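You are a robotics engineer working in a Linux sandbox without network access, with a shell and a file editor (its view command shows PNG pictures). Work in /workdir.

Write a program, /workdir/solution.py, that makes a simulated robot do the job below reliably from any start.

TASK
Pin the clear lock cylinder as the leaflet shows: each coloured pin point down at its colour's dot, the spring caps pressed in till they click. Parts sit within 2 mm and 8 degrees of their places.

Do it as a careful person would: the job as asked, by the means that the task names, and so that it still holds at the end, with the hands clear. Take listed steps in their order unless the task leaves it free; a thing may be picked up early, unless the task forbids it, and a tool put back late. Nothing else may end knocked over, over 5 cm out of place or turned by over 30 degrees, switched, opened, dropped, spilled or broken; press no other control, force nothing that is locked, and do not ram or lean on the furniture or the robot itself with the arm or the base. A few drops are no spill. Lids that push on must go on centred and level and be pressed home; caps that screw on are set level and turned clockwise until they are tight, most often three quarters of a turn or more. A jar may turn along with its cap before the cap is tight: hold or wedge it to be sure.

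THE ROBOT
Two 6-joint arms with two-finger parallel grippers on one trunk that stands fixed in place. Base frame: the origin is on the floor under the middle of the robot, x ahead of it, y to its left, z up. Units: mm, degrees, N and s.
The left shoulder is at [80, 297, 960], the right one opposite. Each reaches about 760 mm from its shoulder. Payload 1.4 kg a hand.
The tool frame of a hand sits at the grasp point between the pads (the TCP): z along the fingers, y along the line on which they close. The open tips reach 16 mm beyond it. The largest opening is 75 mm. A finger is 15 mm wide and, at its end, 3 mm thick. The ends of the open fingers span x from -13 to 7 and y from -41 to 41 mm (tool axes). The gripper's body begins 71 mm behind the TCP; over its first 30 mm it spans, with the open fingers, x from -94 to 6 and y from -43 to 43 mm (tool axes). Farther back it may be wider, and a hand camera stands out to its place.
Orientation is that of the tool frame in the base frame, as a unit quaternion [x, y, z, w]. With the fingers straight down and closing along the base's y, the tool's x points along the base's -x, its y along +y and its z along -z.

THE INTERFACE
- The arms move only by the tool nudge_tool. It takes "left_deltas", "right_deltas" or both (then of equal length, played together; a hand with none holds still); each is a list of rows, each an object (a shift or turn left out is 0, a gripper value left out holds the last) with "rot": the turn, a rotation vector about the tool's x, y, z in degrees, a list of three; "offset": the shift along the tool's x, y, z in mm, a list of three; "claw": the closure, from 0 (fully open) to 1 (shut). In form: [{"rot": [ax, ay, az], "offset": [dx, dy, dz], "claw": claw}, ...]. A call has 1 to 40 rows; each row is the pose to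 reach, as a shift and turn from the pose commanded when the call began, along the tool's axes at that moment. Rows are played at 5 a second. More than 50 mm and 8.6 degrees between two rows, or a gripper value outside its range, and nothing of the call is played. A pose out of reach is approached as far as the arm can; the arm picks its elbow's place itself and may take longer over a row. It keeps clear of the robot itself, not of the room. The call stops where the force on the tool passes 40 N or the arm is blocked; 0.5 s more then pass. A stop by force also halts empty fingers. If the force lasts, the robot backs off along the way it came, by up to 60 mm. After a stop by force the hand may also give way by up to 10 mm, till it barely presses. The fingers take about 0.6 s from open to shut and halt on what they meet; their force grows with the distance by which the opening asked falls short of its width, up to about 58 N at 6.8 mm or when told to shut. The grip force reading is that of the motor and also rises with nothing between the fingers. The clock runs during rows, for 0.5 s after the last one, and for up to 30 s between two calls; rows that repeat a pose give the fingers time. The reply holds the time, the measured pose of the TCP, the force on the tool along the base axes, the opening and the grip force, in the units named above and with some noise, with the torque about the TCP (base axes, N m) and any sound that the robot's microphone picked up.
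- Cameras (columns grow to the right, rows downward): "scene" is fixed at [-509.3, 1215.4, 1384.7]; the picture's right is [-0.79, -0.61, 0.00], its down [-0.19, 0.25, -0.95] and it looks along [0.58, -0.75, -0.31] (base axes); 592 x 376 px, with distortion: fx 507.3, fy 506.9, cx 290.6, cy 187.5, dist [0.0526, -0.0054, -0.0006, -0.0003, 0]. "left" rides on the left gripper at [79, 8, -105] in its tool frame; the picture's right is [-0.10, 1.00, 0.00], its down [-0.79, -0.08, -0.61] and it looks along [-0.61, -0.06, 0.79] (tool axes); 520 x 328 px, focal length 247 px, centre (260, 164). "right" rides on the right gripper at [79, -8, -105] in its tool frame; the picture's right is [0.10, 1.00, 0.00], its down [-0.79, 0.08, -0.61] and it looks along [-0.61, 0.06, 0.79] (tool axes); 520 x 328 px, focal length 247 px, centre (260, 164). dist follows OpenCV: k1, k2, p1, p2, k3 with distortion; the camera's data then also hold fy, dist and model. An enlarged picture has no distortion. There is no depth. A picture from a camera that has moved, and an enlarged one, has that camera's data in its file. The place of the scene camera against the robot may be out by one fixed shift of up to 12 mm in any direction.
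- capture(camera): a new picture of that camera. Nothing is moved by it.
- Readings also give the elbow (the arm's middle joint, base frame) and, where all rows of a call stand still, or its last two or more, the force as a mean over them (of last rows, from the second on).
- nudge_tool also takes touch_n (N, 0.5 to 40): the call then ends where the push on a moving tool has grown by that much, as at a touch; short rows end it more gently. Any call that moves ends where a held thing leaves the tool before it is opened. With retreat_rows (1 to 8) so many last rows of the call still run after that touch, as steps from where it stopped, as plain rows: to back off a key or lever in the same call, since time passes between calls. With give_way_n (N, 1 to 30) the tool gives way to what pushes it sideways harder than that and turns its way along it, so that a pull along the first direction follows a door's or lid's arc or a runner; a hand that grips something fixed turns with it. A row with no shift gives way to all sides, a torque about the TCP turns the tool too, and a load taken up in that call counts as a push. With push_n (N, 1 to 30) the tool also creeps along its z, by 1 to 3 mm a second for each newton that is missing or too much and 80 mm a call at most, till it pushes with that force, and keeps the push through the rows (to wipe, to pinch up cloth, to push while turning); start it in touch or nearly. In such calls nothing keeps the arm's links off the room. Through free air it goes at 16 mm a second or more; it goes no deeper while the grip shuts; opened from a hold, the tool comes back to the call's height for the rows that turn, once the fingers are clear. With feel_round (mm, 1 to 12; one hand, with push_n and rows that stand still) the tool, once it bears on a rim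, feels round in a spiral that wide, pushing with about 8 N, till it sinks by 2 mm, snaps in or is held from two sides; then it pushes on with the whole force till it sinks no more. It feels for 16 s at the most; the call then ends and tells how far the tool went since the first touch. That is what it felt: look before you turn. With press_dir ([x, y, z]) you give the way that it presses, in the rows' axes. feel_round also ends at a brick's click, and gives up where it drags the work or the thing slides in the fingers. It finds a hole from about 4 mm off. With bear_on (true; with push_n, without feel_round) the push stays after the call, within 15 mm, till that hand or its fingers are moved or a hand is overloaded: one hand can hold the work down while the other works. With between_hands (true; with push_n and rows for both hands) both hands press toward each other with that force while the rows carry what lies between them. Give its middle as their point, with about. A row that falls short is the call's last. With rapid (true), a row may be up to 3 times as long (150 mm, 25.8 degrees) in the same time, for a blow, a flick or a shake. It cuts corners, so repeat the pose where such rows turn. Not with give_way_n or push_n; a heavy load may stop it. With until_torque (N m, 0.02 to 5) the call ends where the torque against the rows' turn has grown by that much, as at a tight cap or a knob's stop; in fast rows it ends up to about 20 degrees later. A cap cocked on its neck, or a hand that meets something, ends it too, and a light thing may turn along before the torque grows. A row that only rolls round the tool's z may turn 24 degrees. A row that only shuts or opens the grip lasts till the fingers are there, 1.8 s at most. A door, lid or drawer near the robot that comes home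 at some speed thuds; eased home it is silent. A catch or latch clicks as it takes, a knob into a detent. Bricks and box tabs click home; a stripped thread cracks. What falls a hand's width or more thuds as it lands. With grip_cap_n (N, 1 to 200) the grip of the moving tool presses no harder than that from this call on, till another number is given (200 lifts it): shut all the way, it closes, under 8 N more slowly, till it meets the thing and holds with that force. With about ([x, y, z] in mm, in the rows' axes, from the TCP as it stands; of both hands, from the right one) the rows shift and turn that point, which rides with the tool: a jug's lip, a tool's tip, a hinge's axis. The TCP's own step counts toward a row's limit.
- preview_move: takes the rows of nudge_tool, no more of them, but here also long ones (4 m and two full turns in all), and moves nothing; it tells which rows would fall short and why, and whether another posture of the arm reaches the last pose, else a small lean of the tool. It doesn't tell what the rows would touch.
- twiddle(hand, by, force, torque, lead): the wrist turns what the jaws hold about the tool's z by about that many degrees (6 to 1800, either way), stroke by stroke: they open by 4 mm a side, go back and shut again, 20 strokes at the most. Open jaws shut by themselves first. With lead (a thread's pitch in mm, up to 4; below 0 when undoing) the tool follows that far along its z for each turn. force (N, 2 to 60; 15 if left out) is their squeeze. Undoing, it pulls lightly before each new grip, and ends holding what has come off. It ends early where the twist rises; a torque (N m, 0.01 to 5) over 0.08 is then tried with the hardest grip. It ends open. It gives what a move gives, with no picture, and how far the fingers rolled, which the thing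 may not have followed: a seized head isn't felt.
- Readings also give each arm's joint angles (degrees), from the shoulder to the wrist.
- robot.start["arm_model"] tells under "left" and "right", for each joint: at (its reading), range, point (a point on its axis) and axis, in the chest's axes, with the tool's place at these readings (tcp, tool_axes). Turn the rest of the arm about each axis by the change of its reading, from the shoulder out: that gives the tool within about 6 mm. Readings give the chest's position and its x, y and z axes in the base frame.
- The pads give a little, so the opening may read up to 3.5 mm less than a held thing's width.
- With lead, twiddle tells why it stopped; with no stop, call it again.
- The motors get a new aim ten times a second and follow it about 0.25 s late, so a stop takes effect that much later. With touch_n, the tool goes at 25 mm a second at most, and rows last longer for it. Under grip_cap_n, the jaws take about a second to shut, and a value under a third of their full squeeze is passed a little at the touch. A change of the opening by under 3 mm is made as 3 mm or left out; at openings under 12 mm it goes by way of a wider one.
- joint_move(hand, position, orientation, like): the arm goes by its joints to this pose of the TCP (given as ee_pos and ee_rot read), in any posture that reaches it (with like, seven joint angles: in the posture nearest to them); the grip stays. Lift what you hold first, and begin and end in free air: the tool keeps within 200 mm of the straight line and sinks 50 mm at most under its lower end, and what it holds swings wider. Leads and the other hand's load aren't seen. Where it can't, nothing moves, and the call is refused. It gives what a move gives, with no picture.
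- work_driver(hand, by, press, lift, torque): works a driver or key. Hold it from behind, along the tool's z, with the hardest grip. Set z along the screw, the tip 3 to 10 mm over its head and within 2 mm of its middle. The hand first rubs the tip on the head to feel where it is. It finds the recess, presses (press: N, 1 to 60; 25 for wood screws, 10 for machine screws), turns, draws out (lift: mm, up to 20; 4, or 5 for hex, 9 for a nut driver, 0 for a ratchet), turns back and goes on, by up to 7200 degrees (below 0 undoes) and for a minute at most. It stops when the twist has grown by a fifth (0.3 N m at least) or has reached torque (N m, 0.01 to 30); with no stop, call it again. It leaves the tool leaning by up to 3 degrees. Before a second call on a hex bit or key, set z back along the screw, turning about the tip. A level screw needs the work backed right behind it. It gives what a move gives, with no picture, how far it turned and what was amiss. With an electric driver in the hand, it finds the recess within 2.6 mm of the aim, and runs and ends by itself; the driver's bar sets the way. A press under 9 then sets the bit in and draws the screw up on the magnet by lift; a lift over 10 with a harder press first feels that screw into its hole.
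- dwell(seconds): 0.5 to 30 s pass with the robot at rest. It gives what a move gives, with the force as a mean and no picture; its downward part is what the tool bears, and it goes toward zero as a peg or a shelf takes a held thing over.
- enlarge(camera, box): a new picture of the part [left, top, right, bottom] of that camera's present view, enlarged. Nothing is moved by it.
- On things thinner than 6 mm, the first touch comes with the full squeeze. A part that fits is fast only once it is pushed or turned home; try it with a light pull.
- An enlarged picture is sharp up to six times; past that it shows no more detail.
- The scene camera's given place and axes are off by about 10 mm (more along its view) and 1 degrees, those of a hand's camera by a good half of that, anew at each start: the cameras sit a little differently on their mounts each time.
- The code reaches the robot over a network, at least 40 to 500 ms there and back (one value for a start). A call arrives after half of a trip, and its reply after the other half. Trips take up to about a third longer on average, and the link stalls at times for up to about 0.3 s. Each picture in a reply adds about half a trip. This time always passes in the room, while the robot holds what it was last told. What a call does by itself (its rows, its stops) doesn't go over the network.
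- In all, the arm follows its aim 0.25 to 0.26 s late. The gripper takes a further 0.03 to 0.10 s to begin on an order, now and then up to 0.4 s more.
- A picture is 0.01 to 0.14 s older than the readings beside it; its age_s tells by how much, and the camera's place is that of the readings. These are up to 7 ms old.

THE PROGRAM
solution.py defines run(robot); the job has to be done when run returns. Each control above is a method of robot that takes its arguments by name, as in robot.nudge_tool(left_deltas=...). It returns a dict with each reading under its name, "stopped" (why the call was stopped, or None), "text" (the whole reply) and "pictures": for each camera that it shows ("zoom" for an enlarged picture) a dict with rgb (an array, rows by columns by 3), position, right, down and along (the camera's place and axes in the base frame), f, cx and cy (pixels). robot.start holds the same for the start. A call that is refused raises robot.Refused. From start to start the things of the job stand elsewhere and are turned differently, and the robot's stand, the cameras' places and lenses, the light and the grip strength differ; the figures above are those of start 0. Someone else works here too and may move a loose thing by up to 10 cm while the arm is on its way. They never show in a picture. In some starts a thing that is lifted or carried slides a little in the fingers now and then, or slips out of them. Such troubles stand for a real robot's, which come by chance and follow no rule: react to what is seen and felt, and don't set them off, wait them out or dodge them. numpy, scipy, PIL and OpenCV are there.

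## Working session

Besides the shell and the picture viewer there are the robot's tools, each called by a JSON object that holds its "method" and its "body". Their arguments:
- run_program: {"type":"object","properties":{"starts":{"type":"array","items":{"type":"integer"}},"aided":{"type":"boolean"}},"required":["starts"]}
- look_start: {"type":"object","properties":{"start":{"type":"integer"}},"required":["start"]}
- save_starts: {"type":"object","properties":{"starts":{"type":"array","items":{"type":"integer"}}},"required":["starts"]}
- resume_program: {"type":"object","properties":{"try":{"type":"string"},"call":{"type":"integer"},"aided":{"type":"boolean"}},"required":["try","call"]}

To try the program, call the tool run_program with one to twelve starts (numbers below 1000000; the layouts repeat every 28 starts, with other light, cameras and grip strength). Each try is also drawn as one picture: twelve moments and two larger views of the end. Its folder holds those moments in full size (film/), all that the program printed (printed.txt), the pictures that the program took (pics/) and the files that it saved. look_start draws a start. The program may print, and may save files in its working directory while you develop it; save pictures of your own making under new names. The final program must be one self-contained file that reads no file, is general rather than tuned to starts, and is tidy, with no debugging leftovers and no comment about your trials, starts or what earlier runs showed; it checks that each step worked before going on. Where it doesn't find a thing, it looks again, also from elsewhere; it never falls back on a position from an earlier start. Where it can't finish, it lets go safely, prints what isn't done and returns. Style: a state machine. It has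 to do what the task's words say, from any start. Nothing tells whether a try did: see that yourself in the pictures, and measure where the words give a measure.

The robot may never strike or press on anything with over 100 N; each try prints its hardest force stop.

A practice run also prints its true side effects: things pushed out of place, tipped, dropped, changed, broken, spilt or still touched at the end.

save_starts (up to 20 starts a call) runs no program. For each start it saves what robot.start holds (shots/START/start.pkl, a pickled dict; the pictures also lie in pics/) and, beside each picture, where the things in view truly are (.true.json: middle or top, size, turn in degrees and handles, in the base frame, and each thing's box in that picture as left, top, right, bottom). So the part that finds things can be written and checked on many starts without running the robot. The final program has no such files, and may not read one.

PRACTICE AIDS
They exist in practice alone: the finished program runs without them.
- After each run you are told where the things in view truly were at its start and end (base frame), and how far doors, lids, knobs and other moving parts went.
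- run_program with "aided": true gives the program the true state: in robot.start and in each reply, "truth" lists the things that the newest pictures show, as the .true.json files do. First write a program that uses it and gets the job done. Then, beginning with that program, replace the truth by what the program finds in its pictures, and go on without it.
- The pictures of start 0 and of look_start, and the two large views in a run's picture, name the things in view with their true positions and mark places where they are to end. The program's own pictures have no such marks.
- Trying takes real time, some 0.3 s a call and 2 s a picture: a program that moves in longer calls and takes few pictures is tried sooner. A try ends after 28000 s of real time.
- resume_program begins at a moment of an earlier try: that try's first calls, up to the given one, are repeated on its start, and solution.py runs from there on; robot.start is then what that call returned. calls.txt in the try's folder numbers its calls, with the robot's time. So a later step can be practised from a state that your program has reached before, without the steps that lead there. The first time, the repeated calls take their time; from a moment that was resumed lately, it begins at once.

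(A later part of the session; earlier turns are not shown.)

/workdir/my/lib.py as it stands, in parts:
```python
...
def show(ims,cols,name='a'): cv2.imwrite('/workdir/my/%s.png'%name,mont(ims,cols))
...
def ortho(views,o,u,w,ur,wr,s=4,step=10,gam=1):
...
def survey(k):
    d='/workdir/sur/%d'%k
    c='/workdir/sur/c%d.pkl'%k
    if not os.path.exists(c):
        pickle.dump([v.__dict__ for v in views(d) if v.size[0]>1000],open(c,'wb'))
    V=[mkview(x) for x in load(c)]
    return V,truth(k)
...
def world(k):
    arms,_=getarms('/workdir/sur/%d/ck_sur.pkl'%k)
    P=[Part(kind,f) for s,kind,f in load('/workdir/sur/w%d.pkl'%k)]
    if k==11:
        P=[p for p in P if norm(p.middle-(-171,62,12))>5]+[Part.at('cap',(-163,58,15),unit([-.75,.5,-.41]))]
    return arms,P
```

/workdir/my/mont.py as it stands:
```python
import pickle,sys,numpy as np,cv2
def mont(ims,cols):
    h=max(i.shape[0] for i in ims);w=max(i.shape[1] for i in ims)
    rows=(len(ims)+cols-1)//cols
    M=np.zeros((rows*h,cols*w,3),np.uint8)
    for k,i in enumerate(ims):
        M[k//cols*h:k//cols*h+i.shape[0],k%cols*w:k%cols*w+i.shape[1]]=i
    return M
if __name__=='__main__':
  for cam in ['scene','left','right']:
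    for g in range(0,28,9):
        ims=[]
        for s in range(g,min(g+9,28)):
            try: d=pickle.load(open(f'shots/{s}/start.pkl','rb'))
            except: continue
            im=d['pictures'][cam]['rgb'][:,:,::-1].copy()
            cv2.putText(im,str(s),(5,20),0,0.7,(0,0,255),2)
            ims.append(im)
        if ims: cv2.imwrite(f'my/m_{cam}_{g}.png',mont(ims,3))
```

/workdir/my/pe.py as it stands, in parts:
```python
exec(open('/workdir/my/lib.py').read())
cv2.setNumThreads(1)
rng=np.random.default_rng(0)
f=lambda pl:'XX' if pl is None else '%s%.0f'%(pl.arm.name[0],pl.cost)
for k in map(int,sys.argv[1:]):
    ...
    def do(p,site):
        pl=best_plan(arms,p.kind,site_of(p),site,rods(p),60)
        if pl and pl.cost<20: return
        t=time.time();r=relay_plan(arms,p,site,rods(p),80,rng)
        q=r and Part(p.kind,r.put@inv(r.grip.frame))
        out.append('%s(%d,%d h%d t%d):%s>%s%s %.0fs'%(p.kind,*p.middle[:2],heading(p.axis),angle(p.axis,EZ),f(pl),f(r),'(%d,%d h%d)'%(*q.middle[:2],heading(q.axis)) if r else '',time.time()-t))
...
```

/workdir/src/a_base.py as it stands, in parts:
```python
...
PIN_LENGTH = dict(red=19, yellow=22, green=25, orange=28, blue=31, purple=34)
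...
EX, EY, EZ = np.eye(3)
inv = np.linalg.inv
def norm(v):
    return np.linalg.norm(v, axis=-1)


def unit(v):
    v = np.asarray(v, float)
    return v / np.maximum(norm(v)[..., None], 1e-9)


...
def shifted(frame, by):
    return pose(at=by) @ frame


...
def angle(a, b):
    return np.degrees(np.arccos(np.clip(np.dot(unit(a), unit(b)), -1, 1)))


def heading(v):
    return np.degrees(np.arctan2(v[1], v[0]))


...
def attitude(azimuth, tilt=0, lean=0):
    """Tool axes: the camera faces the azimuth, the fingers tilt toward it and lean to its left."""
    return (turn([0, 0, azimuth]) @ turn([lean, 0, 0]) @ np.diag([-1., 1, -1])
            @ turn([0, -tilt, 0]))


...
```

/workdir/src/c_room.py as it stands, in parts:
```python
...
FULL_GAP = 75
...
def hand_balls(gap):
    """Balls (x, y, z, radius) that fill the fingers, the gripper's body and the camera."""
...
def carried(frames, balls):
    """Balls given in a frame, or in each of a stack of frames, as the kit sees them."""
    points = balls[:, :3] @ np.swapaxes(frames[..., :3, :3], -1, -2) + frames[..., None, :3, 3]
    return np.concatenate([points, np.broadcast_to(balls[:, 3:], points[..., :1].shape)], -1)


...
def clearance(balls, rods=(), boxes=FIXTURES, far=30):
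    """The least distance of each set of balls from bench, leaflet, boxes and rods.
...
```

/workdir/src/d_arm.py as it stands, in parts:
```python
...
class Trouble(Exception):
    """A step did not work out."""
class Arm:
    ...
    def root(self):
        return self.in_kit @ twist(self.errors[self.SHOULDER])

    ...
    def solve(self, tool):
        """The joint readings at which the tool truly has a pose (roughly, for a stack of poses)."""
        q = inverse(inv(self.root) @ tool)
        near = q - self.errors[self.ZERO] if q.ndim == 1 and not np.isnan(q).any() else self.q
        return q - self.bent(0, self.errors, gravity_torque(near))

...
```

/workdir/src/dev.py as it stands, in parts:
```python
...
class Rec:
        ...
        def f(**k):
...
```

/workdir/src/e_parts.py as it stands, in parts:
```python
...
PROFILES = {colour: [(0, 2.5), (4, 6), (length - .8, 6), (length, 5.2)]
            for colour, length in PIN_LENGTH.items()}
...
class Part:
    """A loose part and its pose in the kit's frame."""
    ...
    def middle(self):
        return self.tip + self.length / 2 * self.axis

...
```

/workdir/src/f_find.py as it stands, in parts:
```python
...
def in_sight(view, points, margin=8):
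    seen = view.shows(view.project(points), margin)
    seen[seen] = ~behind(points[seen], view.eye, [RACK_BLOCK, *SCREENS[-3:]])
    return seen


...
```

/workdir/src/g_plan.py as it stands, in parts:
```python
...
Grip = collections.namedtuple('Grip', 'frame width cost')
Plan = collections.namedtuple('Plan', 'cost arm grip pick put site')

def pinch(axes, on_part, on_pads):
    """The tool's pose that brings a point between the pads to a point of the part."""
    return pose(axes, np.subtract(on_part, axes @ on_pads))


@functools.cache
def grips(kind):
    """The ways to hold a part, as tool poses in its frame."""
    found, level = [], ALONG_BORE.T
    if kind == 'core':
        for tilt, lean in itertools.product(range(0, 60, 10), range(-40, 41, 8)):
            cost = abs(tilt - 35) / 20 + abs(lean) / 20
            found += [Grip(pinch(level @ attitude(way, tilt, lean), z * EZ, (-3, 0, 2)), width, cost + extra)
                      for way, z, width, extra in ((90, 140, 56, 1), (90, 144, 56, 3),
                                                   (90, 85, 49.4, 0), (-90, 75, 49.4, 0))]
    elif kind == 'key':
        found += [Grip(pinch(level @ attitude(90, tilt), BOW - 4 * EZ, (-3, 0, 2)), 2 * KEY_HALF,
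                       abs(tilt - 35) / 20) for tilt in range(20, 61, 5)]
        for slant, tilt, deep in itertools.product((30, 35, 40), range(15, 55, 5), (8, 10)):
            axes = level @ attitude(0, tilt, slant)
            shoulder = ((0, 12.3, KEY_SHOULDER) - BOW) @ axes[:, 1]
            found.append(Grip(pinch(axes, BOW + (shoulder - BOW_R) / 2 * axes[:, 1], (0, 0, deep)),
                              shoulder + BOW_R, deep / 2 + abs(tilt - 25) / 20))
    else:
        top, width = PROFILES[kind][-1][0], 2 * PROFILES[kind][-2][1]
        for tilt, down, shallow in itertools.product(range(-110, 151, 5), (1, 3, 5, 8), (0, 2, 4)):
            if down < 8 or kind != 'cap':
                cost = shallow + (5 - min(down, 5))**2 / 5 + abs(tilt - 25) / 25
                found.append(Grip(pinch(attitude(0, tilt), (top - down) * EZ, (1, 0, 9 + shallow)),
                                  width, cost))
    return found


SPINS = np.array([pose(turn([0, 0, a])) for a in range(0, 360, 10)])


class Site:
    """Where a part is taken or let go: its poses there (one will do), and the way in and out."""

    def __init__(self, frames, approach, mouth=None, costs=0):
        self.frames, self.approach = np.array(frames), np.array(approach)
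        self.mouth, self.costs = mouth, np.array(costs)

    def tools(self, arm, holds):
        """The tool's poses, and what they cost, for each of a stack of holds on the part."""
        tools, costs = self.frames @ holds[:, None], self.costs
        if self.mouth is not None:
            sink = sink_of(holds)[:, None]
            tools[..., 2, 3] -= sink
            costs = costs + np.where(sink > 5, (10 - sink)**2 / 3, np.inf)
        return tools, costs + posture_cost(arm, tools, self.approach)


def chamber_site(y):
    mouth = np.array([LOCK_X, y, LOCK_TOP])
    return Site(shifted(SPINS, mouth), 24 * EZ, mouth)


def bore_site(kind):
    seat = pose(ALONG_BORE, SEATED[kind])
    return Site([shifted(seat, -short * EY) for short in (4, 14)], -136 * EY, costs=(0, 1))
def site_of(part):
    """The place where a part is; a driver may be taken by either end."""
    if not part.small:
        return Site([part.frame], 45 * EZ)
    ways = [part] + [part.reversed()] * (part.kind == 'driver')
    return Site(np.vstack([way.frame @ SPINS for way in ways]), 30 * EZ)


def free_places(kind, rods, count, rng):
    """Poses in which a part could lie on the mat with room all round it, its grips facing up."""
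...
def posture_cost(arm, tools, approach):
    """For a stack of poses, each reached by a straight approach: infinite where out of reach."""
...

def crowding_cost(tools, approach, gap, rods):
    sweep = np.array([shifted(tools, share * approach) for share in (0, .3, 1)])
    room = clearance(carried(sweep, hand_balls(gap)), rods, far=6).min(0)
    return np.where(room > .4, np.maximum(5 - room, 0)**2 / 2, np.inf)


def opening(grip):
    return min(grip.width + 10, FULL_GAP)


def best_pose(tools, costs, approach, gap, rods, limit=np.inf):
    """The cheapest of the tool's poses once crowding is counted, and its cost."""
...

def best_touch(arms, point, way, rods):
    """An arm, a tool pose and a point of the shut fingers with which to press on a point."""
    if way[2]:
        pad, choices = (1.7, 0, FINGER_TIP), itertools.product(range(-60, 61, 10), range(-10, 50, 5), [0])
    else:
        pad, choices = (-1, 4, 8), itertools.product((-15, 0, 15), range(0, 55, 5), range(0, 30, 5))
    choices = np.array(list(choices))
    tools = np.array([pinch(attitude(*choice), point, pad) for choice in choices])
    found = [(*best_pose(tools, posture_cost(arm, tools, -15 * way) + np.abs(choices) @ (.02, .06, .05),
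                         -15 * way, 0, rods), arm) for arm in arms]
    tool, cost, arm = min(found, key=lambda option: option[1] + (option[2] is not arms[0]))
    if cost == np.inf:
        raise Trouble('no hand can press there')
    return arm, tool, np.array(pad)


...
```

```bash
cd /workdir; cat ex/h.py ex/e4.py ex/e5.py ex/e6.py ex/s1.py
```

```text
def inhand(a): return Part(a.held.kind,a.tool()@a.held.frame)
def measure(a,S,spans,about=None,keep=True,look=True):
    if look: a.look()
    part=inhand(a)
    vs=[x.close_up(apply(part.frame,(0,0,z)),s) for x,z,s in spans]
    if len(vs)>1:
        p,sh=part.fit([v for v,s in zip(vs,spans) if s[0] is a],np.diag(S)**2,about);D('  own only',sh,p.tip,ang(p.frame,p))
    p,sh=part.fit(vs,np.diag(S)**2,about);d=inv(part.frame)@p.frame
    D('measure',p.kind,a.match,sh,'shift',d[:3,3],turn_of(d),'tip',p.tip,ang(p.frame,p));draw(p.kind,vs,[p])
    if keep: a.held=Part(p.kind,inv(a.tool())@p.frame)
    return p
def ang(f,p): return np.degrees(f[:2,2]) if p.small else turn_of(f[:3,:3]@ALONG_BORE.T)
def st(a,txt=''):
    p=inhand(a);D(txt,'tip',p.tip,ang(p.frame,p),'lag',a.lag,a.reply[a.name+'_ft_force'],a.gap)
def settle(a):
    k=np.arange(14)[:,None];a.play(list(a.q-a.droop(a.q)+a.friction*2.2*(1-k/13)*np.where(k//2%2,1,-1)))
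def truth_parts(T):
    out=[]
    for t in T:
        k=t['name'].split()[0];k=dict(spring='cap',giant='key',cylinder='core').get(k,k)
        if k in('key','core'): continue
        ax=turn([0,0,t['yaw']+90])@turn([0,t['tilt'],0])@EZ
        p=Part.at(k,t['at'],ax)
        if t['tilt']<5 and k!='cap': p.frame[2,3]=ground(p.tip)
        out.append(p)
    return out
def allrods(parts,but=None): return [r for p in parts if p is not but for r in p.rods()]
def own(p,sxy,sz,sa):
    Rm=np.kron(np.eye(2),p.frame[:3,:3]);return Rm.T@np.diag([sxy,sxy,sz,.5,.5,sa])**2@Rm
def small(arms,part,parts,k,force=200,stop=False):
    rods=allrods(parts,part);site=hole(LOCK_X,CHAMBERS[k],LOCK_TOP)
    pls=[p for p in [best_plan(a,part,site,rods) for a in arms] if p];pl=min(pls,key=lambda p:p.cost);a=pl.arm;o=a.other
    D('PLAN',part.kind,a.name,pl.cost,pl.grip.cost,a.solve(pl.pick),a.solve(pl.put),sink_of(pl.grip.frame))
    if np.abs(o.q-o.home).max()>5: o.travel(*o.route(o.home,roomf(o,a,rods,o.gap)))
    go(a,o,rods+part.rods(),shifted(pl.pick,28*EZ),opening(pl.grip));a.look()
    v=a.close_up(part.middle,50);p,sh=part.fit([v],own(part,1.5,.3,3));D('pre',a.match,sh,p.middle-part.middle);draw('pre',[v],[p])
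    G=pose(swing(part.axis,p.axis),p.middle)@shifted(pl.pick,-part.middle)
    a.glide(G,5);a.trim(G,(0,0,9),(1,1,1),2);D('miss',a.miss(G,(0,0,9)));a.held=Part(p.kind,inv(a.tool())@G@inv(pl.grip.frame));a.grip(0,force);st(a,'gripped')
    a.held.frame[1,3]=0
    a.glide(shifted(G,32*EZ),6)
    F=pl.put@inv(pl.grip.frame);F[:3,3]=site.mouth
    def goal(h):
        f=F@pl.grip.frame@a.held.frame;return pose(swing(f[:3,2],EZ)@f[:3,:3],site.mouth+h*EZ)@inv(a.held.frame)
    a.travel(*a.route(a.solve(goal(14)),roomf(a,o,rods,a.gap,carried(a.held.frame,p.balls()))))
    b=a.tool();vs=[a.snap(),a.close_up(site.mouth,70)];a.locate(vs,rods+inhand(a).rods());D('loc',a.match,a.miss(b,(0,0,20)))
    measure(a,[1.5,.5,1.5,1,5,.1],[(a,p.length/2,p.length+12)],look=False)
    if stop: return a,goal
    tip=a.held.tip;M=site.mouth;rad=unit((M-a.root[:3,3])*(1,1,0));tan=np.cross(EZ,rad)
    def e(): return (np.array([rad,tan,EZ])@(inhand(a).tip-M)).round(1)
    for off in (-1,-2.5,.5,-4):
        g=lambda h:shifted(goal(h),off*rad)
        a.glide(g(4),4);a.trim(g(3),tip,(.8,.8,2),1.5,3);ol=[off,e()]
        a.glide(g(-3),2);ol.append(e())
        for k in range(2):
            if e()[2]<-5: break
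            s=np.linspace(0,1,13)[:,None];rr=(k+.3+s)/3.3
            a.lean(a.solve(g(-1)),tip,-3.5*EZ+rr*(5*rad*np.cos(2*np.pi*s)+2.5*tan*np.sin(2*np.pi*s)));ol.append(e())
        D(*ol)
        if e()[2]<-3.6: break
        draw('at',[a.close_up(site.mouth,40)],[inhand(a)])
        a.glide(shifted(a.tool(),3*EZ),4)
    a.glide(g(-sink_of(inv(a.held.frame))),3);st(a,'sunk');draw('at',[a.close_up(site.mouth,40)],[inhand(a)])
    if inhand(a).tip[2]>LOCK_TOP-4: raise Trouble('not in')
    a.held=None;a.grip(opening(pl.grip));a.glide(shifted(a.tool(),25*EZ));parts.remove(part)
    draw('out',[a.close_up(site.mouth-35*EZ,110)],[])
    return a
def press(a,k,rods):
    pt=np.array([3,0,15.5]);best=None
    for tilt in range(-10,50,5):
        M=np.array([LOCK_X,CHAMBERS[k],LOCK_TOP+10]);G=pinch(attitude(heading(M-a.root[:3,3]),tilt),M,pt)
        if a.solve(G)[2]>38: break
    D('tilt',tilt,a.solve(G))
    v=a.close_up(M,60);a.locate([v]);c=Part('cap',pose(at=(LOCK_X,CHAMBERS[k],LOCK_TOP-20)));c,sh=c.fit([v],np.diag([.3,.3,4,1,1,.1])**2);D('cap',sh,c.tip);draw('cap',[v],[c])
    G=shifted(G,(c.tip[2]+c.length-M[2])*EZ)
    a.glide(shifted(G,15*EZ),gap=0);a.glide(shifted(G,4*EZ),4);a.trim(shifted(G,3*EZ),pt,(1,1,2),2);a.glide(shifted(G,-1*EZ),2)
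    f0=0
    for f in (3,6,10,14,18,22,26,30):
        a.lean(a.solve(G),pt,-np.linspace(f0,f,4)[1:,None]*EZ);f0=f;D(f,apply(a.tool(),pt)-M,a.lag,a.reply[a.name+'_ft_force'])
        if 'click' in a.reply['text']: print(a.reply['text'],a.reply.keys());break
    draw('pressed',[a.close_up(M,50)],[])
    a.lean(a.q,pt,-np.linspace(f,0,6)[:,None]*EZ);a.glide(shifted(G,25*EZ))
    v=a.close_up(M,60);a.locate([v]);c,sh=c.fit([v],np.diag([.3,.3,4,1,1,.1])**2);D('cap',sh,c.tip);draw('cap',[v],[c]);return c
@dev
def run(robot):
    arms,T=restore('/workdir/runs/013_start20/ck_cal.pkl');L,a=arms
    small=truth_rods([t for t in T if 'core' not in t['name'] and 'giant' not in t['name']])
    core=Part('core',pose(ALONG_BORE,(-105,-131,40.2)));key=Part('key',pose(ALONG_BORE,(82,-82,44.8)))
    seat=pose(ALONG_BORE,(-5,104.8,59.6));rods=small+key.rods()
    pl=best_plan(a,core,Site([seat],-140*EY),rods);D(pl.cost,pl.grip.cost,a.solve(pl.pick),a.solve(pl.put),pl.pick[:3,2])
    go(a,L,rods+core.rods(),shifted(pl.pick,45*EZ),72);a.look()
    vs=[a.close_up(apply(core.frame,120*EZ),110)];core,sh=core.fit(vs,np.eye(6));D(sh,core.tip);draw('pre',vs,[core])
    G=core.frame@pl.grip.frame;a.glide(G,6);a.trim(G,within=(1,1,1.5));a.grip(0);a.held=Part('core',inv(a.tool())@core.frame);st(a,'gripped')
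    a.glide(shifted(G,45*EZ),6);st(a,'lifted');settle(a);st(a,'settled');D(a.droop(a.q))
    H=shifted(seat,-142*EY)
    a.glide(shifted(H,25*EZ)@inv(a.held.frame));a.glide(H@inv(a.held.frame));st(a,'hover');settle(a);st(a,'settled');D(a.droop(a.q))
    P=np.array([-5,-45,60.]);rr=rods+[(b[:3],EZ,b[3],b[3]+20) for b in a.balls()]+[(b[:3],EZ,b[3],b[3]+50) for b in carried(pl.put,hand_balls(60)[-24:])]
    L.travel(*L.route(viewpoint(L,P,300,lambda e:60*norm(unit(P-e)-unit([1,-.5,-.5])),rr),roomf(L,a,rods,0)));L.locate([L.snap(),L.close_up((-5,0,60),150)]);D(L.match,L.camera()[:3,3])
    measure(a,[1,1,1,1.5,1,1.5],[(a,120,100),(a,10,80),(L,30,90)],140*EZ)
    hold=a.held.frame;tip=hold[:3,3]
    a.trim(shifted(seat,-134*EY)@inv(hold),tip,(.6,1.5,.6),.7);st(a,'trimmed')
    ckpt('core',arms,T)
    a.glide(shifted(seat,-126*EY)@inv(hold),3);st(a,'touch')
    rest=a.aim
    for r in (1,2,3):
        if inhand(a).tip[1]>-21: break
        a.lean(rest,tip,stirring(2.5*EY,r-1,r));st(a,'stir')
    for k in range(16):
        y=inhand(a).tip[1]
        a.glide(shifted(seat,min(y+15-104.8,3)*EY)@inv(hold),5,push=a.give(a.q,tip,2*EY));st(a,'in')
        if inhand(a).tip[1]<y+4:
            a.lean(a.aim,tip,stirring(3*EY,2,2));st(a,'stir')
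            if y>102: break
    a.glide(a.tool(),5);st(a,'relax')
    core=measure(a,[1,1,1,1.5,1,1.5],[(a,140,70),(L,130,90)],140*EZ)
    a.held=None;a.grip(70);a.glide(shifted(a.tool(),(0,-30,15)))
    a.held=Part('core',inv(a.tool())@core.frame)
    core=measure(a,[1,1,1,.3,.3,1.5],[(a,140,70),(L,130,90)],140*EZ);a.held=None
    ckpt('key',arms,(T,core.frame))
@dev
def run(robot):
    arms,(T,cf)=restore('/workdir/runs/017_start20/ck_key.pkl');L,a=arms
    small=truth_rods([t for t in T if 'core' not in t['name'] and 'giant' not in t['name']])
    core=Part('core',pose(ALONG_BORE,(-5,103,59)));key=Part('key',pose(ALONG_BORE,(82,-82,44.8)))
    seat=core.frame@pose(at=6*EZ);rods=small+core.rods()
    pl=best_plan(a,key,Site([seat,shifted(seat,-14*EY)],-140*EY,costs=(0,1)),rods);D(pl.cost,pl.grip.cost,pl.grip.width,a.solve(pl.pick),a.solve(pl.put),pl.pick[:3,2])
    P=np.array([-5,-35,60.]);rr=rods+[(b[:3],EZ,b[3],b[3]+20) for b in a.balls()]+[(b[:3],EZ,b[3],b[3]+50) for b in carried(pl.put,hand_balls(60)[-24:])]
    L.travel(*L.route(viewpoint(L,P,300,lambda e:100*norm(unit(P-e)-unit([1,.1,-.5])),rr),roomf(L,a,rods,0)));L.locate([L.snap(),L.close_up((-5,0,60),150)]);D(L.match,L.camera()[:3,3])
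    v=L.close_up(P,80);p,sh=core.fit([v],np.diag([.3,.5,2,.1,.1,1])**2);D(sh,p.tip);draw('side',[v],[p]);save('side',vd(v))
    L.travel(*L.route(L.home,roomf(L,a,rods,0)))
    go(a,L,rods+key.rods(),shifted(pl.pick,45*EZ),75);a.look()
    vs=[a.close_up(apply(key.frame,170*EZ),90),a.close_up(apply(key.frame,60*EZ),100)];key,sh=key.fit(vs,np.eye(6));D(sh,key.tip,ang(key.frame,key));draw('pre',vs,[key])
    G=key.frame@pl.grip.frame;a.glide(G,6);a.trim(G,within=(1,1,1));a.held=Part('key',inv(a.tool())@key.frame);a.grip(0);st(a,'gripped')
    a.glide(shifted(G,45*EZ),6);st(a,'lifted');settle(a);st(a,'settled');D(a.droop(a.q))
    S=[1.5,1.5,1.5,3,3,3]
    measure(a,S,[(a,170,90),(a,40,90)],BOW)
    H=shifted(seat,-152*EY)
    a.glide(shifted(H,25*EZ)@inv(a.held.frame));a.glide(H@inv(a.held.frame));st(a,'hover');settle(a);st(a,'settled');D(a.droop(a.q))
    measure(a,S,[(a,170,90),(a,40,90)],BOW)
    ckpt('keyh',arms,T)
    hold=a.held.frame;tip=apply(hold,(0,-10,0))
    y0=seat[1,3];face=y0-140
    a.trim(shifted(seat,-144*EY)@inv(hold),tip,(.6,1.5,1),.7);st(a,'trimmed')
    a.glide(shifted(seat,-138*EY)@inv(hold),3);st(a,'touch')
    rest=a.aim
    for r in (.7,1.4,2):
        if inhand(a).tip[1]>face+4: break
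        a.lean(rest,tip,stirring(1.5*EY,r-.7,r));st(a,'stir')
    measure(a,S,[(a,170,90),(a,20,70)],BOW)
    if inhand(a).tip[1]<face+3: return
    for k in range(16):
        y=inhand(a).tip[1]
        if y>y0-22: break
        a.glide(shifted(seat,min(y+15-y0,-16)*EY)@inv(hold),5,push=a.give(a.q,tip,1*EY));st(a,'in')
        if inhand(a).tip[1]<y+4:
            a.lean(a.aim,tip,stirring(3*EY,1.5,1.5));st(a,'stir')
    a.glide(a.tool(),5);st(a,'relax')
    key=measure(a,S,[(a,170,90)],BOW)
    a.held=None;a.grip(75);a.glide(a.tool()@pose(at=-45*EZ),6);a.look()
    v=a.close_up((-5,-45,60),100);a.locate([v]);core,sh=core.fit([v],np.diag([.3,.5,2,.1,.1,1])**2);key,s2=key.fit([v],np.diag([.5,1,2,.3,.3,2])**2);D(a.match,sh,core.tip,ang(core.frame,core),s2,key.tip,ang(key.frame,key));draw('side',[v],[core,key])
    ckpt('keyin',arms,(T,core.frame,key.frame))
@dev
def run(robot):
    arms,(T,cf,kf)=restore('/workdir/runs/019_start20/ck_keyin.pkl');L,a=arms
    parts=truth_parts(T)+[Part('cap',pose(at=(x,y,11.7))) for x,y in RACK]
    parts=[Part.at('cap',(-169,103.5,7),(0,-1,.1)) if p.kind=='cap' and p.axis[2]<.5 else p for p in parts]
    core=Part('core',pose(ALONG_BORE,(-5,104.4,58.7)));key=Part('key',pose(ALONG_BORE,(-5,82.5,58)));parts+=[core,key]
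    pt=np.array([-1,4,8.]);end=apply(key.frame,BOW+BOW_R*EZ)
    G=pinch(attitude(0,25,-5),end,pt)
    go(a,L,allrods(parts),shifted(G,-15*EY),0);a.glide(shifted(G,14*EY),4,push=a.give(a.q,pt,1*EY));D(apply(a.tool(),pt),a.lag);rest=a.aim
    a.lean(rest,pt,np.linspace(0,7,8)[:,None]*EY);D(apply(a.tool(),pt),a.lag,a.reply['right_ft_force']);a.lean(rest,pt,np.linspace(7,0,3)[:,None]*EY)
    a.glide(shifted(a.tool(),-15*EY),5);a.glide(shifted(a.tool(),(-40,20,60)))
    key.frame[1,3]=98.4;a.look();D(a.match)
    v=a.close_up((-5,-45,60),100);c,sh=core.fit([v],np.diag([.3,.5,2,.1,.1,1])**2);k,s2=key.fit([v],np.diag([.5,1,2,.3,.3,2])**2);D(a.match,sh,c.tip,ang(c.frame,c),s2,k.tip,ang(k.frame,k));draw('side',[v],[c,k])
    for kind,k in (('green',0),('driver',0)):
        small(arms,[p for p in parts if p.kind==kind][0],parts,k)
    c=[p for p in parts if p.kind=='cap' and p.axis[2]>.9][0];parts=[p for p in parts if p is c or norm(p.middle-c.middle)>5]
    a=small(arms,c,parts,0)
    ckpt('cap',arms,[(p.kind,p.frame) for p in parts])
    parts.append(press(a,0,[]))
    small(arms,[p for p in parts if p.kind=='purple'][0],parts,1)
    ckpt('ly',arms,[(p.kind,p.frame) for p in parts])
    small(arms,[p for p in parts if p.kind=='driver' and p.axis[2]>.5][0],parts,1)
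    ckpt('ly2',arms,[(p.kind,p.frame) for p in parts])
    a=small(arms,[p for p in parts if p.kind=='cap' and p.axis[2]<.5][0],parts,1)
    parts.append(press(a,1,[]))
@dev
def run(robot):
    j=Job(robot);j.wake();j.overlook(11,np.array([-50,100]),400)
    ckpt('sur',j.arms,list(R.TR.values()))
```

View /workdir/start0/pics/000_scene.png

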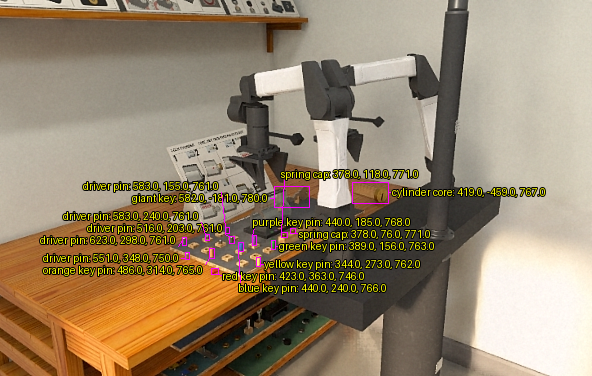

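```bash
cd /workdir; export OMP_NUM_THREADS=1 OPENBLAS_NUM_THREADS=1
cat > my/why.py <<'E'
exec(open('/workdir/my/lib.py').read())
cases=[(2,-174,110),(3,-147,133),(4,-144,-6),(4,-91,-74),(4,-151,-47),(5,-151,31),(6,-141,-82),(7,-144,69),(7,-131,151),(10,-146,-88),(16,-145,108),(17,-179,34),(18,-98,-87),(20,-168,103),(27,-148,112),(1,74,354),(24,97,352),(1,21,350),(19,122,150)]
ims=[]
for k,x,y in cases:
    arms,P=world(k);p=min(P,key=lambda p:norm(p.middle[:2]-(x,y)))
    P=[q for q in P if q.kind not in PIN_LENGTH and q.small]
    rods=[r for q in P if q is not p for r in q.rods()]
    s=site_of(p);G=grips(p.kind);holds=np.array([g.frame for g in G])
    out=[]
    for a in arms:
        tools,c=s.tools(a,holds);ok=np.isfinite(c)
        T=tools[ok]
        if not len(T): out.append('%s none'%a.name);continue
        T=T[np.argsort(c[ok])[:3000]]
        r=np.concatenate([clearance(carried(T[i:i+300],hand_balls(opening(G[0]))),rods,far=6) for i in range(0,len(T),300)])
        r2=np.concatenate([clearance(carried(T[i:i+300],hand_balls(G[0].width+4)),rods,far=6) for i in range(0,len(T),300)])
        out.append('%s n%d c%.0f room %.1f(%d) tight %.1f(%d)'%(a.name,ok.sum(),c.min(),r.max(),(r>.4).sum(),r2.max(),(r2>.4).sum()))
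    print(k,p.kind,p.middle,'h%d t%d'%(heading(p.axis),angle(p.axis,EZ)),out,flush=True)
    V,_=survey(k);V=[v for v in V if in_sight(v,p.middle[None],30)[0]];v=max(V,key=lambda v:unit(v.eye-p.middle)[2])
    im=ortho([v],(p.middle[0],p.middle[1],p.middle[2]),-EY,EX,(-45,45),(-45,45),s=2.5,step=1000);cv2.putText(im,str(k),(5,15),0,.5,(0,255,0));ims.append(im)
show(ims,5)
E
python3 my/why.py
```

```text
2 cap [-174.22  110.12    7.03] h-91 t84 ['left n2527 c1 room -0.2(0) tight 1.8(236)', 'right n2086 c0 room -0.5(0) tight 1.7(100)']
3 cap [-147.7   133.     17.87] h23 t84 ['left n1885 c1 room -1.7(0) tight -1.5(0)', 'right n1719 c0 room -1.7(0) tight -1.5(0)']
4 cap [-144.98   -6.65   18.  ] h89 t84 ['left n2359 c0 room -1.5(0) tight -1.5(0)', 'right n2502 c1 room -1.5(0) tight -1.4(0)']
4 cap [-91.76 -74.46  18.04] h-104 t84 ['left n1092 c1 room -3.7(0) tight -3.1(0)', 'right n4064 c1 room -1.4(0) tight 1.1(7)']
4 cap [-151.99  -47.77   17.84] h-72 t83 ['left n1309 c0 room -1.2(0) tight 0.9(6)', 'right n3131 c1 room -1.3(0) tight 0.8(18)']
5 cap [-151.64   31.32   17.42] h57 t82 ['left n3306 c1 room -1.5(0) tight -1.4(0)', 'right n1780 c0 room -1.5(0) tight -1.2(0)']
6 cap [-141.21  -82.36   18.08] h95 t83 ['left n2483 c0 room -1.7(0) tight -1.5(0)', 'right n2976 c1 room -1.7(0) tight -1.5(0)']
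7 cap [-144.38   69.27   17.9 ] h-102 t84 ['left n1539 c0 room -1.3(0) tight 1.0(13)', 'right n2223 c0 room -1.3(0) tight 1.1(21)']
7 cap [-131.48  151.13   18.05] h-106 t84 ['left n1908 c1 room -0.1(0) tight 0.7(3)', 'right n2146 c0 room -0.3(0) tight 0.4(1)']
10 cap [-146.45  -88.5    18.23] h81 t84 ['left n2330 c0 room -1.6(0) tight -1.5(0)', 'right n1734 c0 room -1.6(0) tight -1.5(0)']
16 cap [-145.58  108.73   18.11] h-81 t84 ['left n1836 c0 room -1.7(0) tight -1.5(0)', 'right n2590 c0 room -1.7(0) tight -1.5(0)']
17 cap [-179.56   34.4     6.9 ] h-65 t84 ['left n1907 c0 room -0.4(0) tight 0.9(22)', 'right n3448 c1 room -0.3(0) tight 0.8(13)']
18 cap [-98.8  -87.66  18.22] h90 t84 ['left n2359 c0 room -3.1(0) tight -2.8(0)', 'right n2541 c1 room -1.7(0) tight -1.5(0)']
20 cap [-168.83  103.16    7.07] h-89 t84 ['left n1557 c1 room -0.2(0) tight 0.2(0)', 'right n2923 c1 room -0.2(0) tight 0.2(0)']
27 cap [-148.71  112.87   18.02] h-80 t83 ['left n1623 c0 room -1.5(0) tight -0.2(0)', 'right n3445 c1 room -1.5(0) tight -0.2(0)']
1 driver [ 74.63 354.91   5.94] h-89 t90 ['left n6164 c2 room -3.0(0) tight -1.5(0)', 'right none']
24 driver [ 97.04 352.22   5.92] h85 t89 ['left n6436 c2 room -1.2(0) tight -0.2(0)', 'right none']
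1 driver [ 21.34 350.47   5.97] h84 t89 ['left n6822 c1 room -1.2(0) tight -0.1(0)', 'right none']
19 driver [122.09 150.93  21.08] h-56 t0 ['left n1307 c0 room -11.3(0) tight -11.3(0)', 'right n669 c0 room -35.4(0) tight -35.4(0)']
```

View /workdir/my/a.png

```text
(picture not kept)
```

```bash
cd /workdir; export OMP_NUM_THREADS=1 OPENBLAS_NUM_THREADS=1
cat > my/why2.py <<'E'
exec(open('/workdir/my/lib.py').read())
for k,x,y in [(19,122,150),(1,74,354),(24,97,352)]:
    arms,P=world(k);p=min(P,key=lambda p:norm(p.middle[:2]-(x,y)))
    P=[q for q in P if q.kind not in PIN_LENGTH and q.small]
    a=arms[0];print(k,a.root[:3,3],norm((p.middle-a.root[:3,3])[:2]),a.errors[:6]);print([ (q.kind,q.middle.round()) for q in P if q.kind=='driver'])
    s=site_of(p);G=grips(p.kind);holds=np.array([g.frame for g in G])
    tools,c=s.tools(a,holds);ok=np.isfinite(c);T=tools[ok]
    t=np.degrees(np.arccos(-T[:,2,2]));o=np.argsort(t)[:400];T=T[o];print('tilt',t[o][[0,50,399]])
    for rods in ([],[r for q in P if q is not p for r in q.rods()]):
        B=carried(T,hand_balls(22));r=clearance(B,rods,far=6);i=r.argmax();rr=clearance(B[i][:,None],rods,far=6)
        print(r.max(),t[o][i],a.solve(T[i]),hand_balls(22)[rr.argmin()],B[i][rr.argmin()])
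E
python3 my/why2.py
```

```text
19 [-553.99  402.01  219.6 ] 721.1958708397211 [-0.    0.17 -0.17 -3.05  0.15 -2.33]
[('driver', array([-12., 354.,  10.])), ('driver', array([-16., 203.,  21.])), ('driver', array([126., 261.,  21.])), ('driver', array([ 43., 225.,  21.])), ('driver', array([122., 151.,  21.])), ('driver', array([ 83., 240.,  21.]))]
tilt [59.96 64.96 74.98]
-11.278440475463867 59.955309019487196 [-18.04  82.1   35.17   5.81 -10.56   7.89] [  87.   -6. -115.   20.] [-14.15 222.66  19.72  20.  ]
-11.278440475463867 59.955309019487196 [-18.04  82.1   35.17   5.81 -10.56   7.89] [  87.   -6. -115.   20.] [-14.15 222.66  19.72  20.  ]
1 [-548.42  351.02  221.02] 623.0688670290015 [-0.03 -0.03  0.23 -2.41  0.19 -0.9 ]
[('driver', array([-38., 145.,  21.])), ('driver', array([ 21., 350.,   6.])), ('driver', array([ 75., 355.,   6.])), ('driver', array([ 50., 260.,  21.])), ('driver', array([ 91., 153.,  21.])), ('driver', array([ 83., 240.,  21.]))]
tilt [30.   30.27 35.87]
-3.047637462615967 30.005114247803043 [-3.52 67.99 57.64 26.18  2.63 86.95] [ -2.29 -12.5   14.5    1.5 ] [ 64.46 360.52  -1.55   1.5 ]
-3.047637462615967 30.005114247803043 [-3.52 67.99 57.64 26.18  2.63 86.95] [ -2.29 -12.5   14.5    1.5 ] [ 64.46 360.52  -1.55   1.5 ]
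24 [-491.98  347.11  219.71] 589.0410253207261 [ 0.    0.03  0.32 -1.17  0.44  2.43]
[('driver', array([ 97., 352.,   6.])), ('driver', array([112., 243.,  21.])), ('driver', array([ -1., 183.,  21.])), ('driver', array([ 49., 150.,  21.])), ('driver', array([ 30., 316.,  21.])), ('driver', array([ 25., 240.,  21.]))]
tilt [19.99 20.45 29.99]
-1.2066845893859863 19.994341709852737 [-2.85 66.48 56.01 37.97 -0.58 89.38] [ -2.29 -12.5   14.5    1.5 ] [ 86.32 358.9    0.29   1.5 ]
-1.2066845893859863 19.994341709852737 [-2.85 66.48 56.01 37.97 -0.58 89.38] [ -2.29 -12.5   14.5    1.5 ] [ 86.32 358.9    0.29   1.5 ]
```

```bash
cd /workdir; export OMP_NUM_THREADS=1 OPENBLAS_NUM_THREADS=1
python3 - <<'E'
import re
s=open('src/g_plan.py').read()
a=s.index("        top, width = PROFILES[kind][-1][0]");b=s.index("SPINS = ")
s=s[:a]+'''        top, width = PROFILES[kind][-1][0], 2 * PROFILES[kind][-2][1]
        ways = [(tilt, 0, top - down, width, (5 - min(down, 5))**2 / 5 + abs(tilt - 25) / 25)
                for tilt in range(-110, 151, 5) for down in (1, 3, 5, 8)[:4 - (kind == 'cap')]]
        ways += [(0, lean, top / 2, top, 3) for lean in (-90, 90)]
        if kind == 'cap':
            ways += [(side * tilt, 0, z, 10.2, 2) for side in (-1, 1) for tilt in (70, 90, 110) for z in (7, 12)]
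        else:
            ways += [(tilt, lean, top - 3, width + 4, abs(lean) / 2)
                     for tilt in range(30, 61, 5) for lean in (-40, -30, -20, 20, 30, 40)]
        found += [Grip(pinch(attitude(0, tilt, lean), z * EZ, (1, 0, 9 + shallow)), across, cost + shallow)
                  for tilt, lean, z, across, cost in ways for shallow in (0, 2, 4)]
    return found


'''+s[b:]
s=s.replace("Plan = collections.namedtuple('Plan', 'cost arm grip pick put site')","Stand = collections.namedtuple('Stand', 'cost tool gap')\nPlan = collections.namedtuple('Plan', 'cost arm grip pick site')")
s=s.replace('''        self.mouth, self.costs = mouth, np.array(costs)
''','''        self.mouth, self.costs = mouth, np.array(costs)
        self.stands = {}
''')
s=s.replace('''        return tools, costs + posture_cost(arm, tools, self.approach)
''','''        return tools, costs + posture_cost(arm, tools, self.approach)

    def stand(self, arm, grip, rods):
        """The best pose and opening of the hand here, for one grip."""
        key = arm, grip.frame.tobytes()
        if key not in self.stands:
            (tools,), (costs,) = self.tools(arm, grip.frame[None])
            self.stands[key] = best_stand(tools, costs, self.approach, grip.width, rods)
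        return self.stands[key]
''')
a=s.index("def crowding_cost");b=s.index("def best_touch")
s=s[:a]+'''def opened(tools, by):
    """Poses raised so that the lower finger, opened by so much, is no lower than when shut."""
    tools = tools.copy()
    tools[..., 2, 3] += by / 2 * np.abs(tools[..., 2, 1])
    return tools


def best_stand(tools, costs, approach, width, rods):
    """The cheapest of the tool's poses once crowding is counted, with the opening to use."""
    hopeful = np.argsort(costs)[:min(40, np.isfinite(costs).sum())]
    best = Stand(np.inf, None, None)
    for spare, extra in ((10, 0), (6, 3)) if width else ((0, 0),):
        if len(hopeful) and costs.min() + extra < best.cost:
            gap, there = min(width + spare, FULL_GAP), opened(tools[hopeful], spare * (width < 45))
            sweep = np.array([shifted(there, share * approach) for share in (0, .3, 1)])
            room = clearance(carried(sweep, hand_balls(gap)), rods, far=6).min(0)
            total = costs[hopeful] + extra + np.interp(room, (-.81, -.8, .5, 1.5, 3, 5), (1e9, 40, 13, 6, 2, 0))
            if total.min() < min(best.cost, 1e3):
                best = Stand(total.min(), tools[hopeful[total.argmin()]], gap)
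    return best


def best_plan(arms, kind, source, target, rods, limit):
    """The cheapest way to take a part from site to site, if there is one under the limit."""
    options, best = grips(kind), None
    holds, own = np.array([grip.frame for grip in options]), np.array([grip.cost for grip in options])
    first, second = (np.array([site.tools(arm, holds)[1].min(1) for arm in arms]) for site in (source, target))
    least = own + first + second
    for which, k in zip(*np.unravel_index(np.argsort(least, None), least.shape)):
        if least[which, k] >= limit - .5:
            break
        arm, grip = arms[which], options[k]
        pick = source.stand(arm, grip, rods)
        if grip.cost + pick.cost + second[which, k] < limit:
            cost = grip.cost + pick.cost + target.stand(arm, grip, rods).cost
            if cost < limit:
                best, limit = Plan(cost, arm, grip, pick, target), cost
    return best


def relay_plan(arms, kind, source, target, rods, limit, rng):
    """A plan to lay a part down where it can be taken better; its cost is that of both legs."""
    best = None
    for attempt in range(40):
        stops = Site(free_places(kind, rods, 4 + 80 // (1 + attempt), rng), source.approach)
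        onward = best_plan([arms[attempt % 2]], kind, stops, target, rods, min(limit, 25))
        if onward:
            stop = site_of(Part(kind, onward.pick.tool @ inv(onward.grip.frame)))
            first = best_plan(arms, kind, source, stop, rods, limit - onward.cost)
            if first:
                limit = first.cost + onward.cost
                best = first._replace(cost=limit)
        if best and best.cost < 3 * attempt + 12:
            break
    return best


'''+s[b:]
a=s.index("    found = [(*best_pose(");b=s.index("@functools.cache\ndef glances")
s=s[:a]+'''    stands = {arm: best_stand(tools, posture_cost(arm, tools, -15 * way) + np.abs(choices) @ (.02, .06, .05),
                              -15 * way, 0, rods) for arm in arms}
    arm = min(arms, key=lambda arm: stands[arm].cost + 3 * (arm is not arms[0]))
    if stands[arm].tool is None:
        raise Trouble('no hand can press there')
    return arm, stands[arm].tool, np.array(pad)


'''+s[b:]
open('src/g_plan.py','w').write(s)
s=open('my/pe.py').read()
s=s.replace("pl=best_plan(arms,p.kind,site_of(p),site,rods(p),60)","so=site_of(p);pl=best_plan(arms,p.kind,so,site,rods(p),60)").replace("relay_plan(arms,p,site,rods(p),80,rng)","relay_plan(arms,p.kind,so,site,rods(p),120,rng)").replace("Part(p.kind,r.put@inv(r.grip.frame))","Part(p.kind,r.site.frames[0])").replace("'%s%.0f'%(pl.arm.name[0],pl.cost)","'%s%.0fw%d'%(pl.arm.name[0],pl.cost,pl.grip.width)")
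open('my/pe.py','w').write(s)
E
(python3 my/pe.py $(seq 0 2 27) > my/pe0.txt 2>&1 &) ; python3 my/pe.py $(seq 1 2 27) > my/pe1.txt 2>&1; sleep 20; cat my/pe0.txt my/pe1.txt | sort -n
```

```text
Still running in the background as job /tmp/bash_jobs.1000/a2cc5eece731 (pid 6120).
```

```bash
cd /workdir; cat my/pe0.txt my/pe1.txt | sort -n
```

```text
0 38s 
1 72s core(-21,-260 h20 t88):XX>r16w49(-17,-224 h-100) 3s | driver(21,350 h84 t89):l26w12>l44w12(-25,278 h106) 14s | driver(74,354 h-89 t90):l49w12>XX 25s
2 32s 
3 40s cap(-147,133 h23 t84):l31w10>r20w36(-96,-185 h-29) 5s | cap(-158,24 h-3 t76):l20w16>r16w10(-104,-185 h-17) 4s
4 86s driver(-6,249 h-19 t90):l20w12>l27w12(-22,292 h-74) 23s | cap(-144,-6 h89 t84):XX>r41w10(-99,-185 h-15) 12s | cap(-91,-74 h-104 t84):r25w16>r26w36(-12,-177 h-47) 6s | cap(-151,-47 h-72 t83):r25w16>r18w10(-24,-181 h-1) 6s
5 51s cap(-101,148 h-22 t84):r22w16>l17w16(-16,179 h60) 8s | cap(-151,31 h57 t82):r26w10>r17w10(-8,-183 h-3) 6s
6 44s cap(-141,-82 h95 t83):XX>r37w36(-48,-189 h-2) 8s
7 51s core(-16,-261 h-91 t90):XX>r12w49(0,-164 h118) 1s | cap(-144,69 h-102 t84):l25w16>l33w16(-22,268 h-89) 6s | cap(-131,151 h-106 t84):l23w10>l18w10(-21,237 h-65) 5s
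8 38s core(13,-245 h72 t88):XX>r12w49(-17,-139 h128) 1s
9 39s cap(-157,93 h-28 t76):l23w16>r17w10(-100,-186 h8) 6s
10 40s core(-69,-283 h-9 t88):XX>l45w49(-23,-192 h-96) 5s | cap(-146,-88 h81 t84):r32w10>r27w10(-57,-172 h41) 8s
11 43s yellow(-171,241 h-178 t89):r25w12>l28w12(-14,239 h80) 13s
12 33s 
13 30s 
14 42s 
15 30s 
16 60s cap(-145,108 h-81 t84):l37w10>r33w36(-44,-177 h-23) 8s | driver(118,357 h-89 t90):l22w12>l31w12(-17,278 h-9) 17s
17 41s core(-12,-244 h57 t88):XX>r16w49(8,-213 h-100) 4s
18 53s core(-134,-208 h16 t87):XX>r49w49(-15,-227 h99) 5s | cap(-98,-87 h90 t84):XX>r23w36(-30,-222 h-1) 6s
19 49s yellow(-171,219 h179 t89):r29w12>l40w12(-15,269 h94) 12s | driver(122,150 h-56 t0):XX>l68w16(-29,275 h-118) 14s
20 50s driver(-9,234 h-1 t89):XX>l42w12(-79,136 h90) 22s
21 30s 
22 30s 
23 29s cap(-144,-93 h-86 t84):r22w16>r32w16(-99,-189 h53) 5s
24 45s core(-34,-279 h10 t88):XX>r12w49(-5,-164 h115) 2s | driver(97,352 h85 t89):l27w12>l41w12(-71,137 h52) 14s
25 29s 
27 36s cap(-148,112 h-80 t83):l29w10>r27w10(-70,-198 h-90) 7s
```

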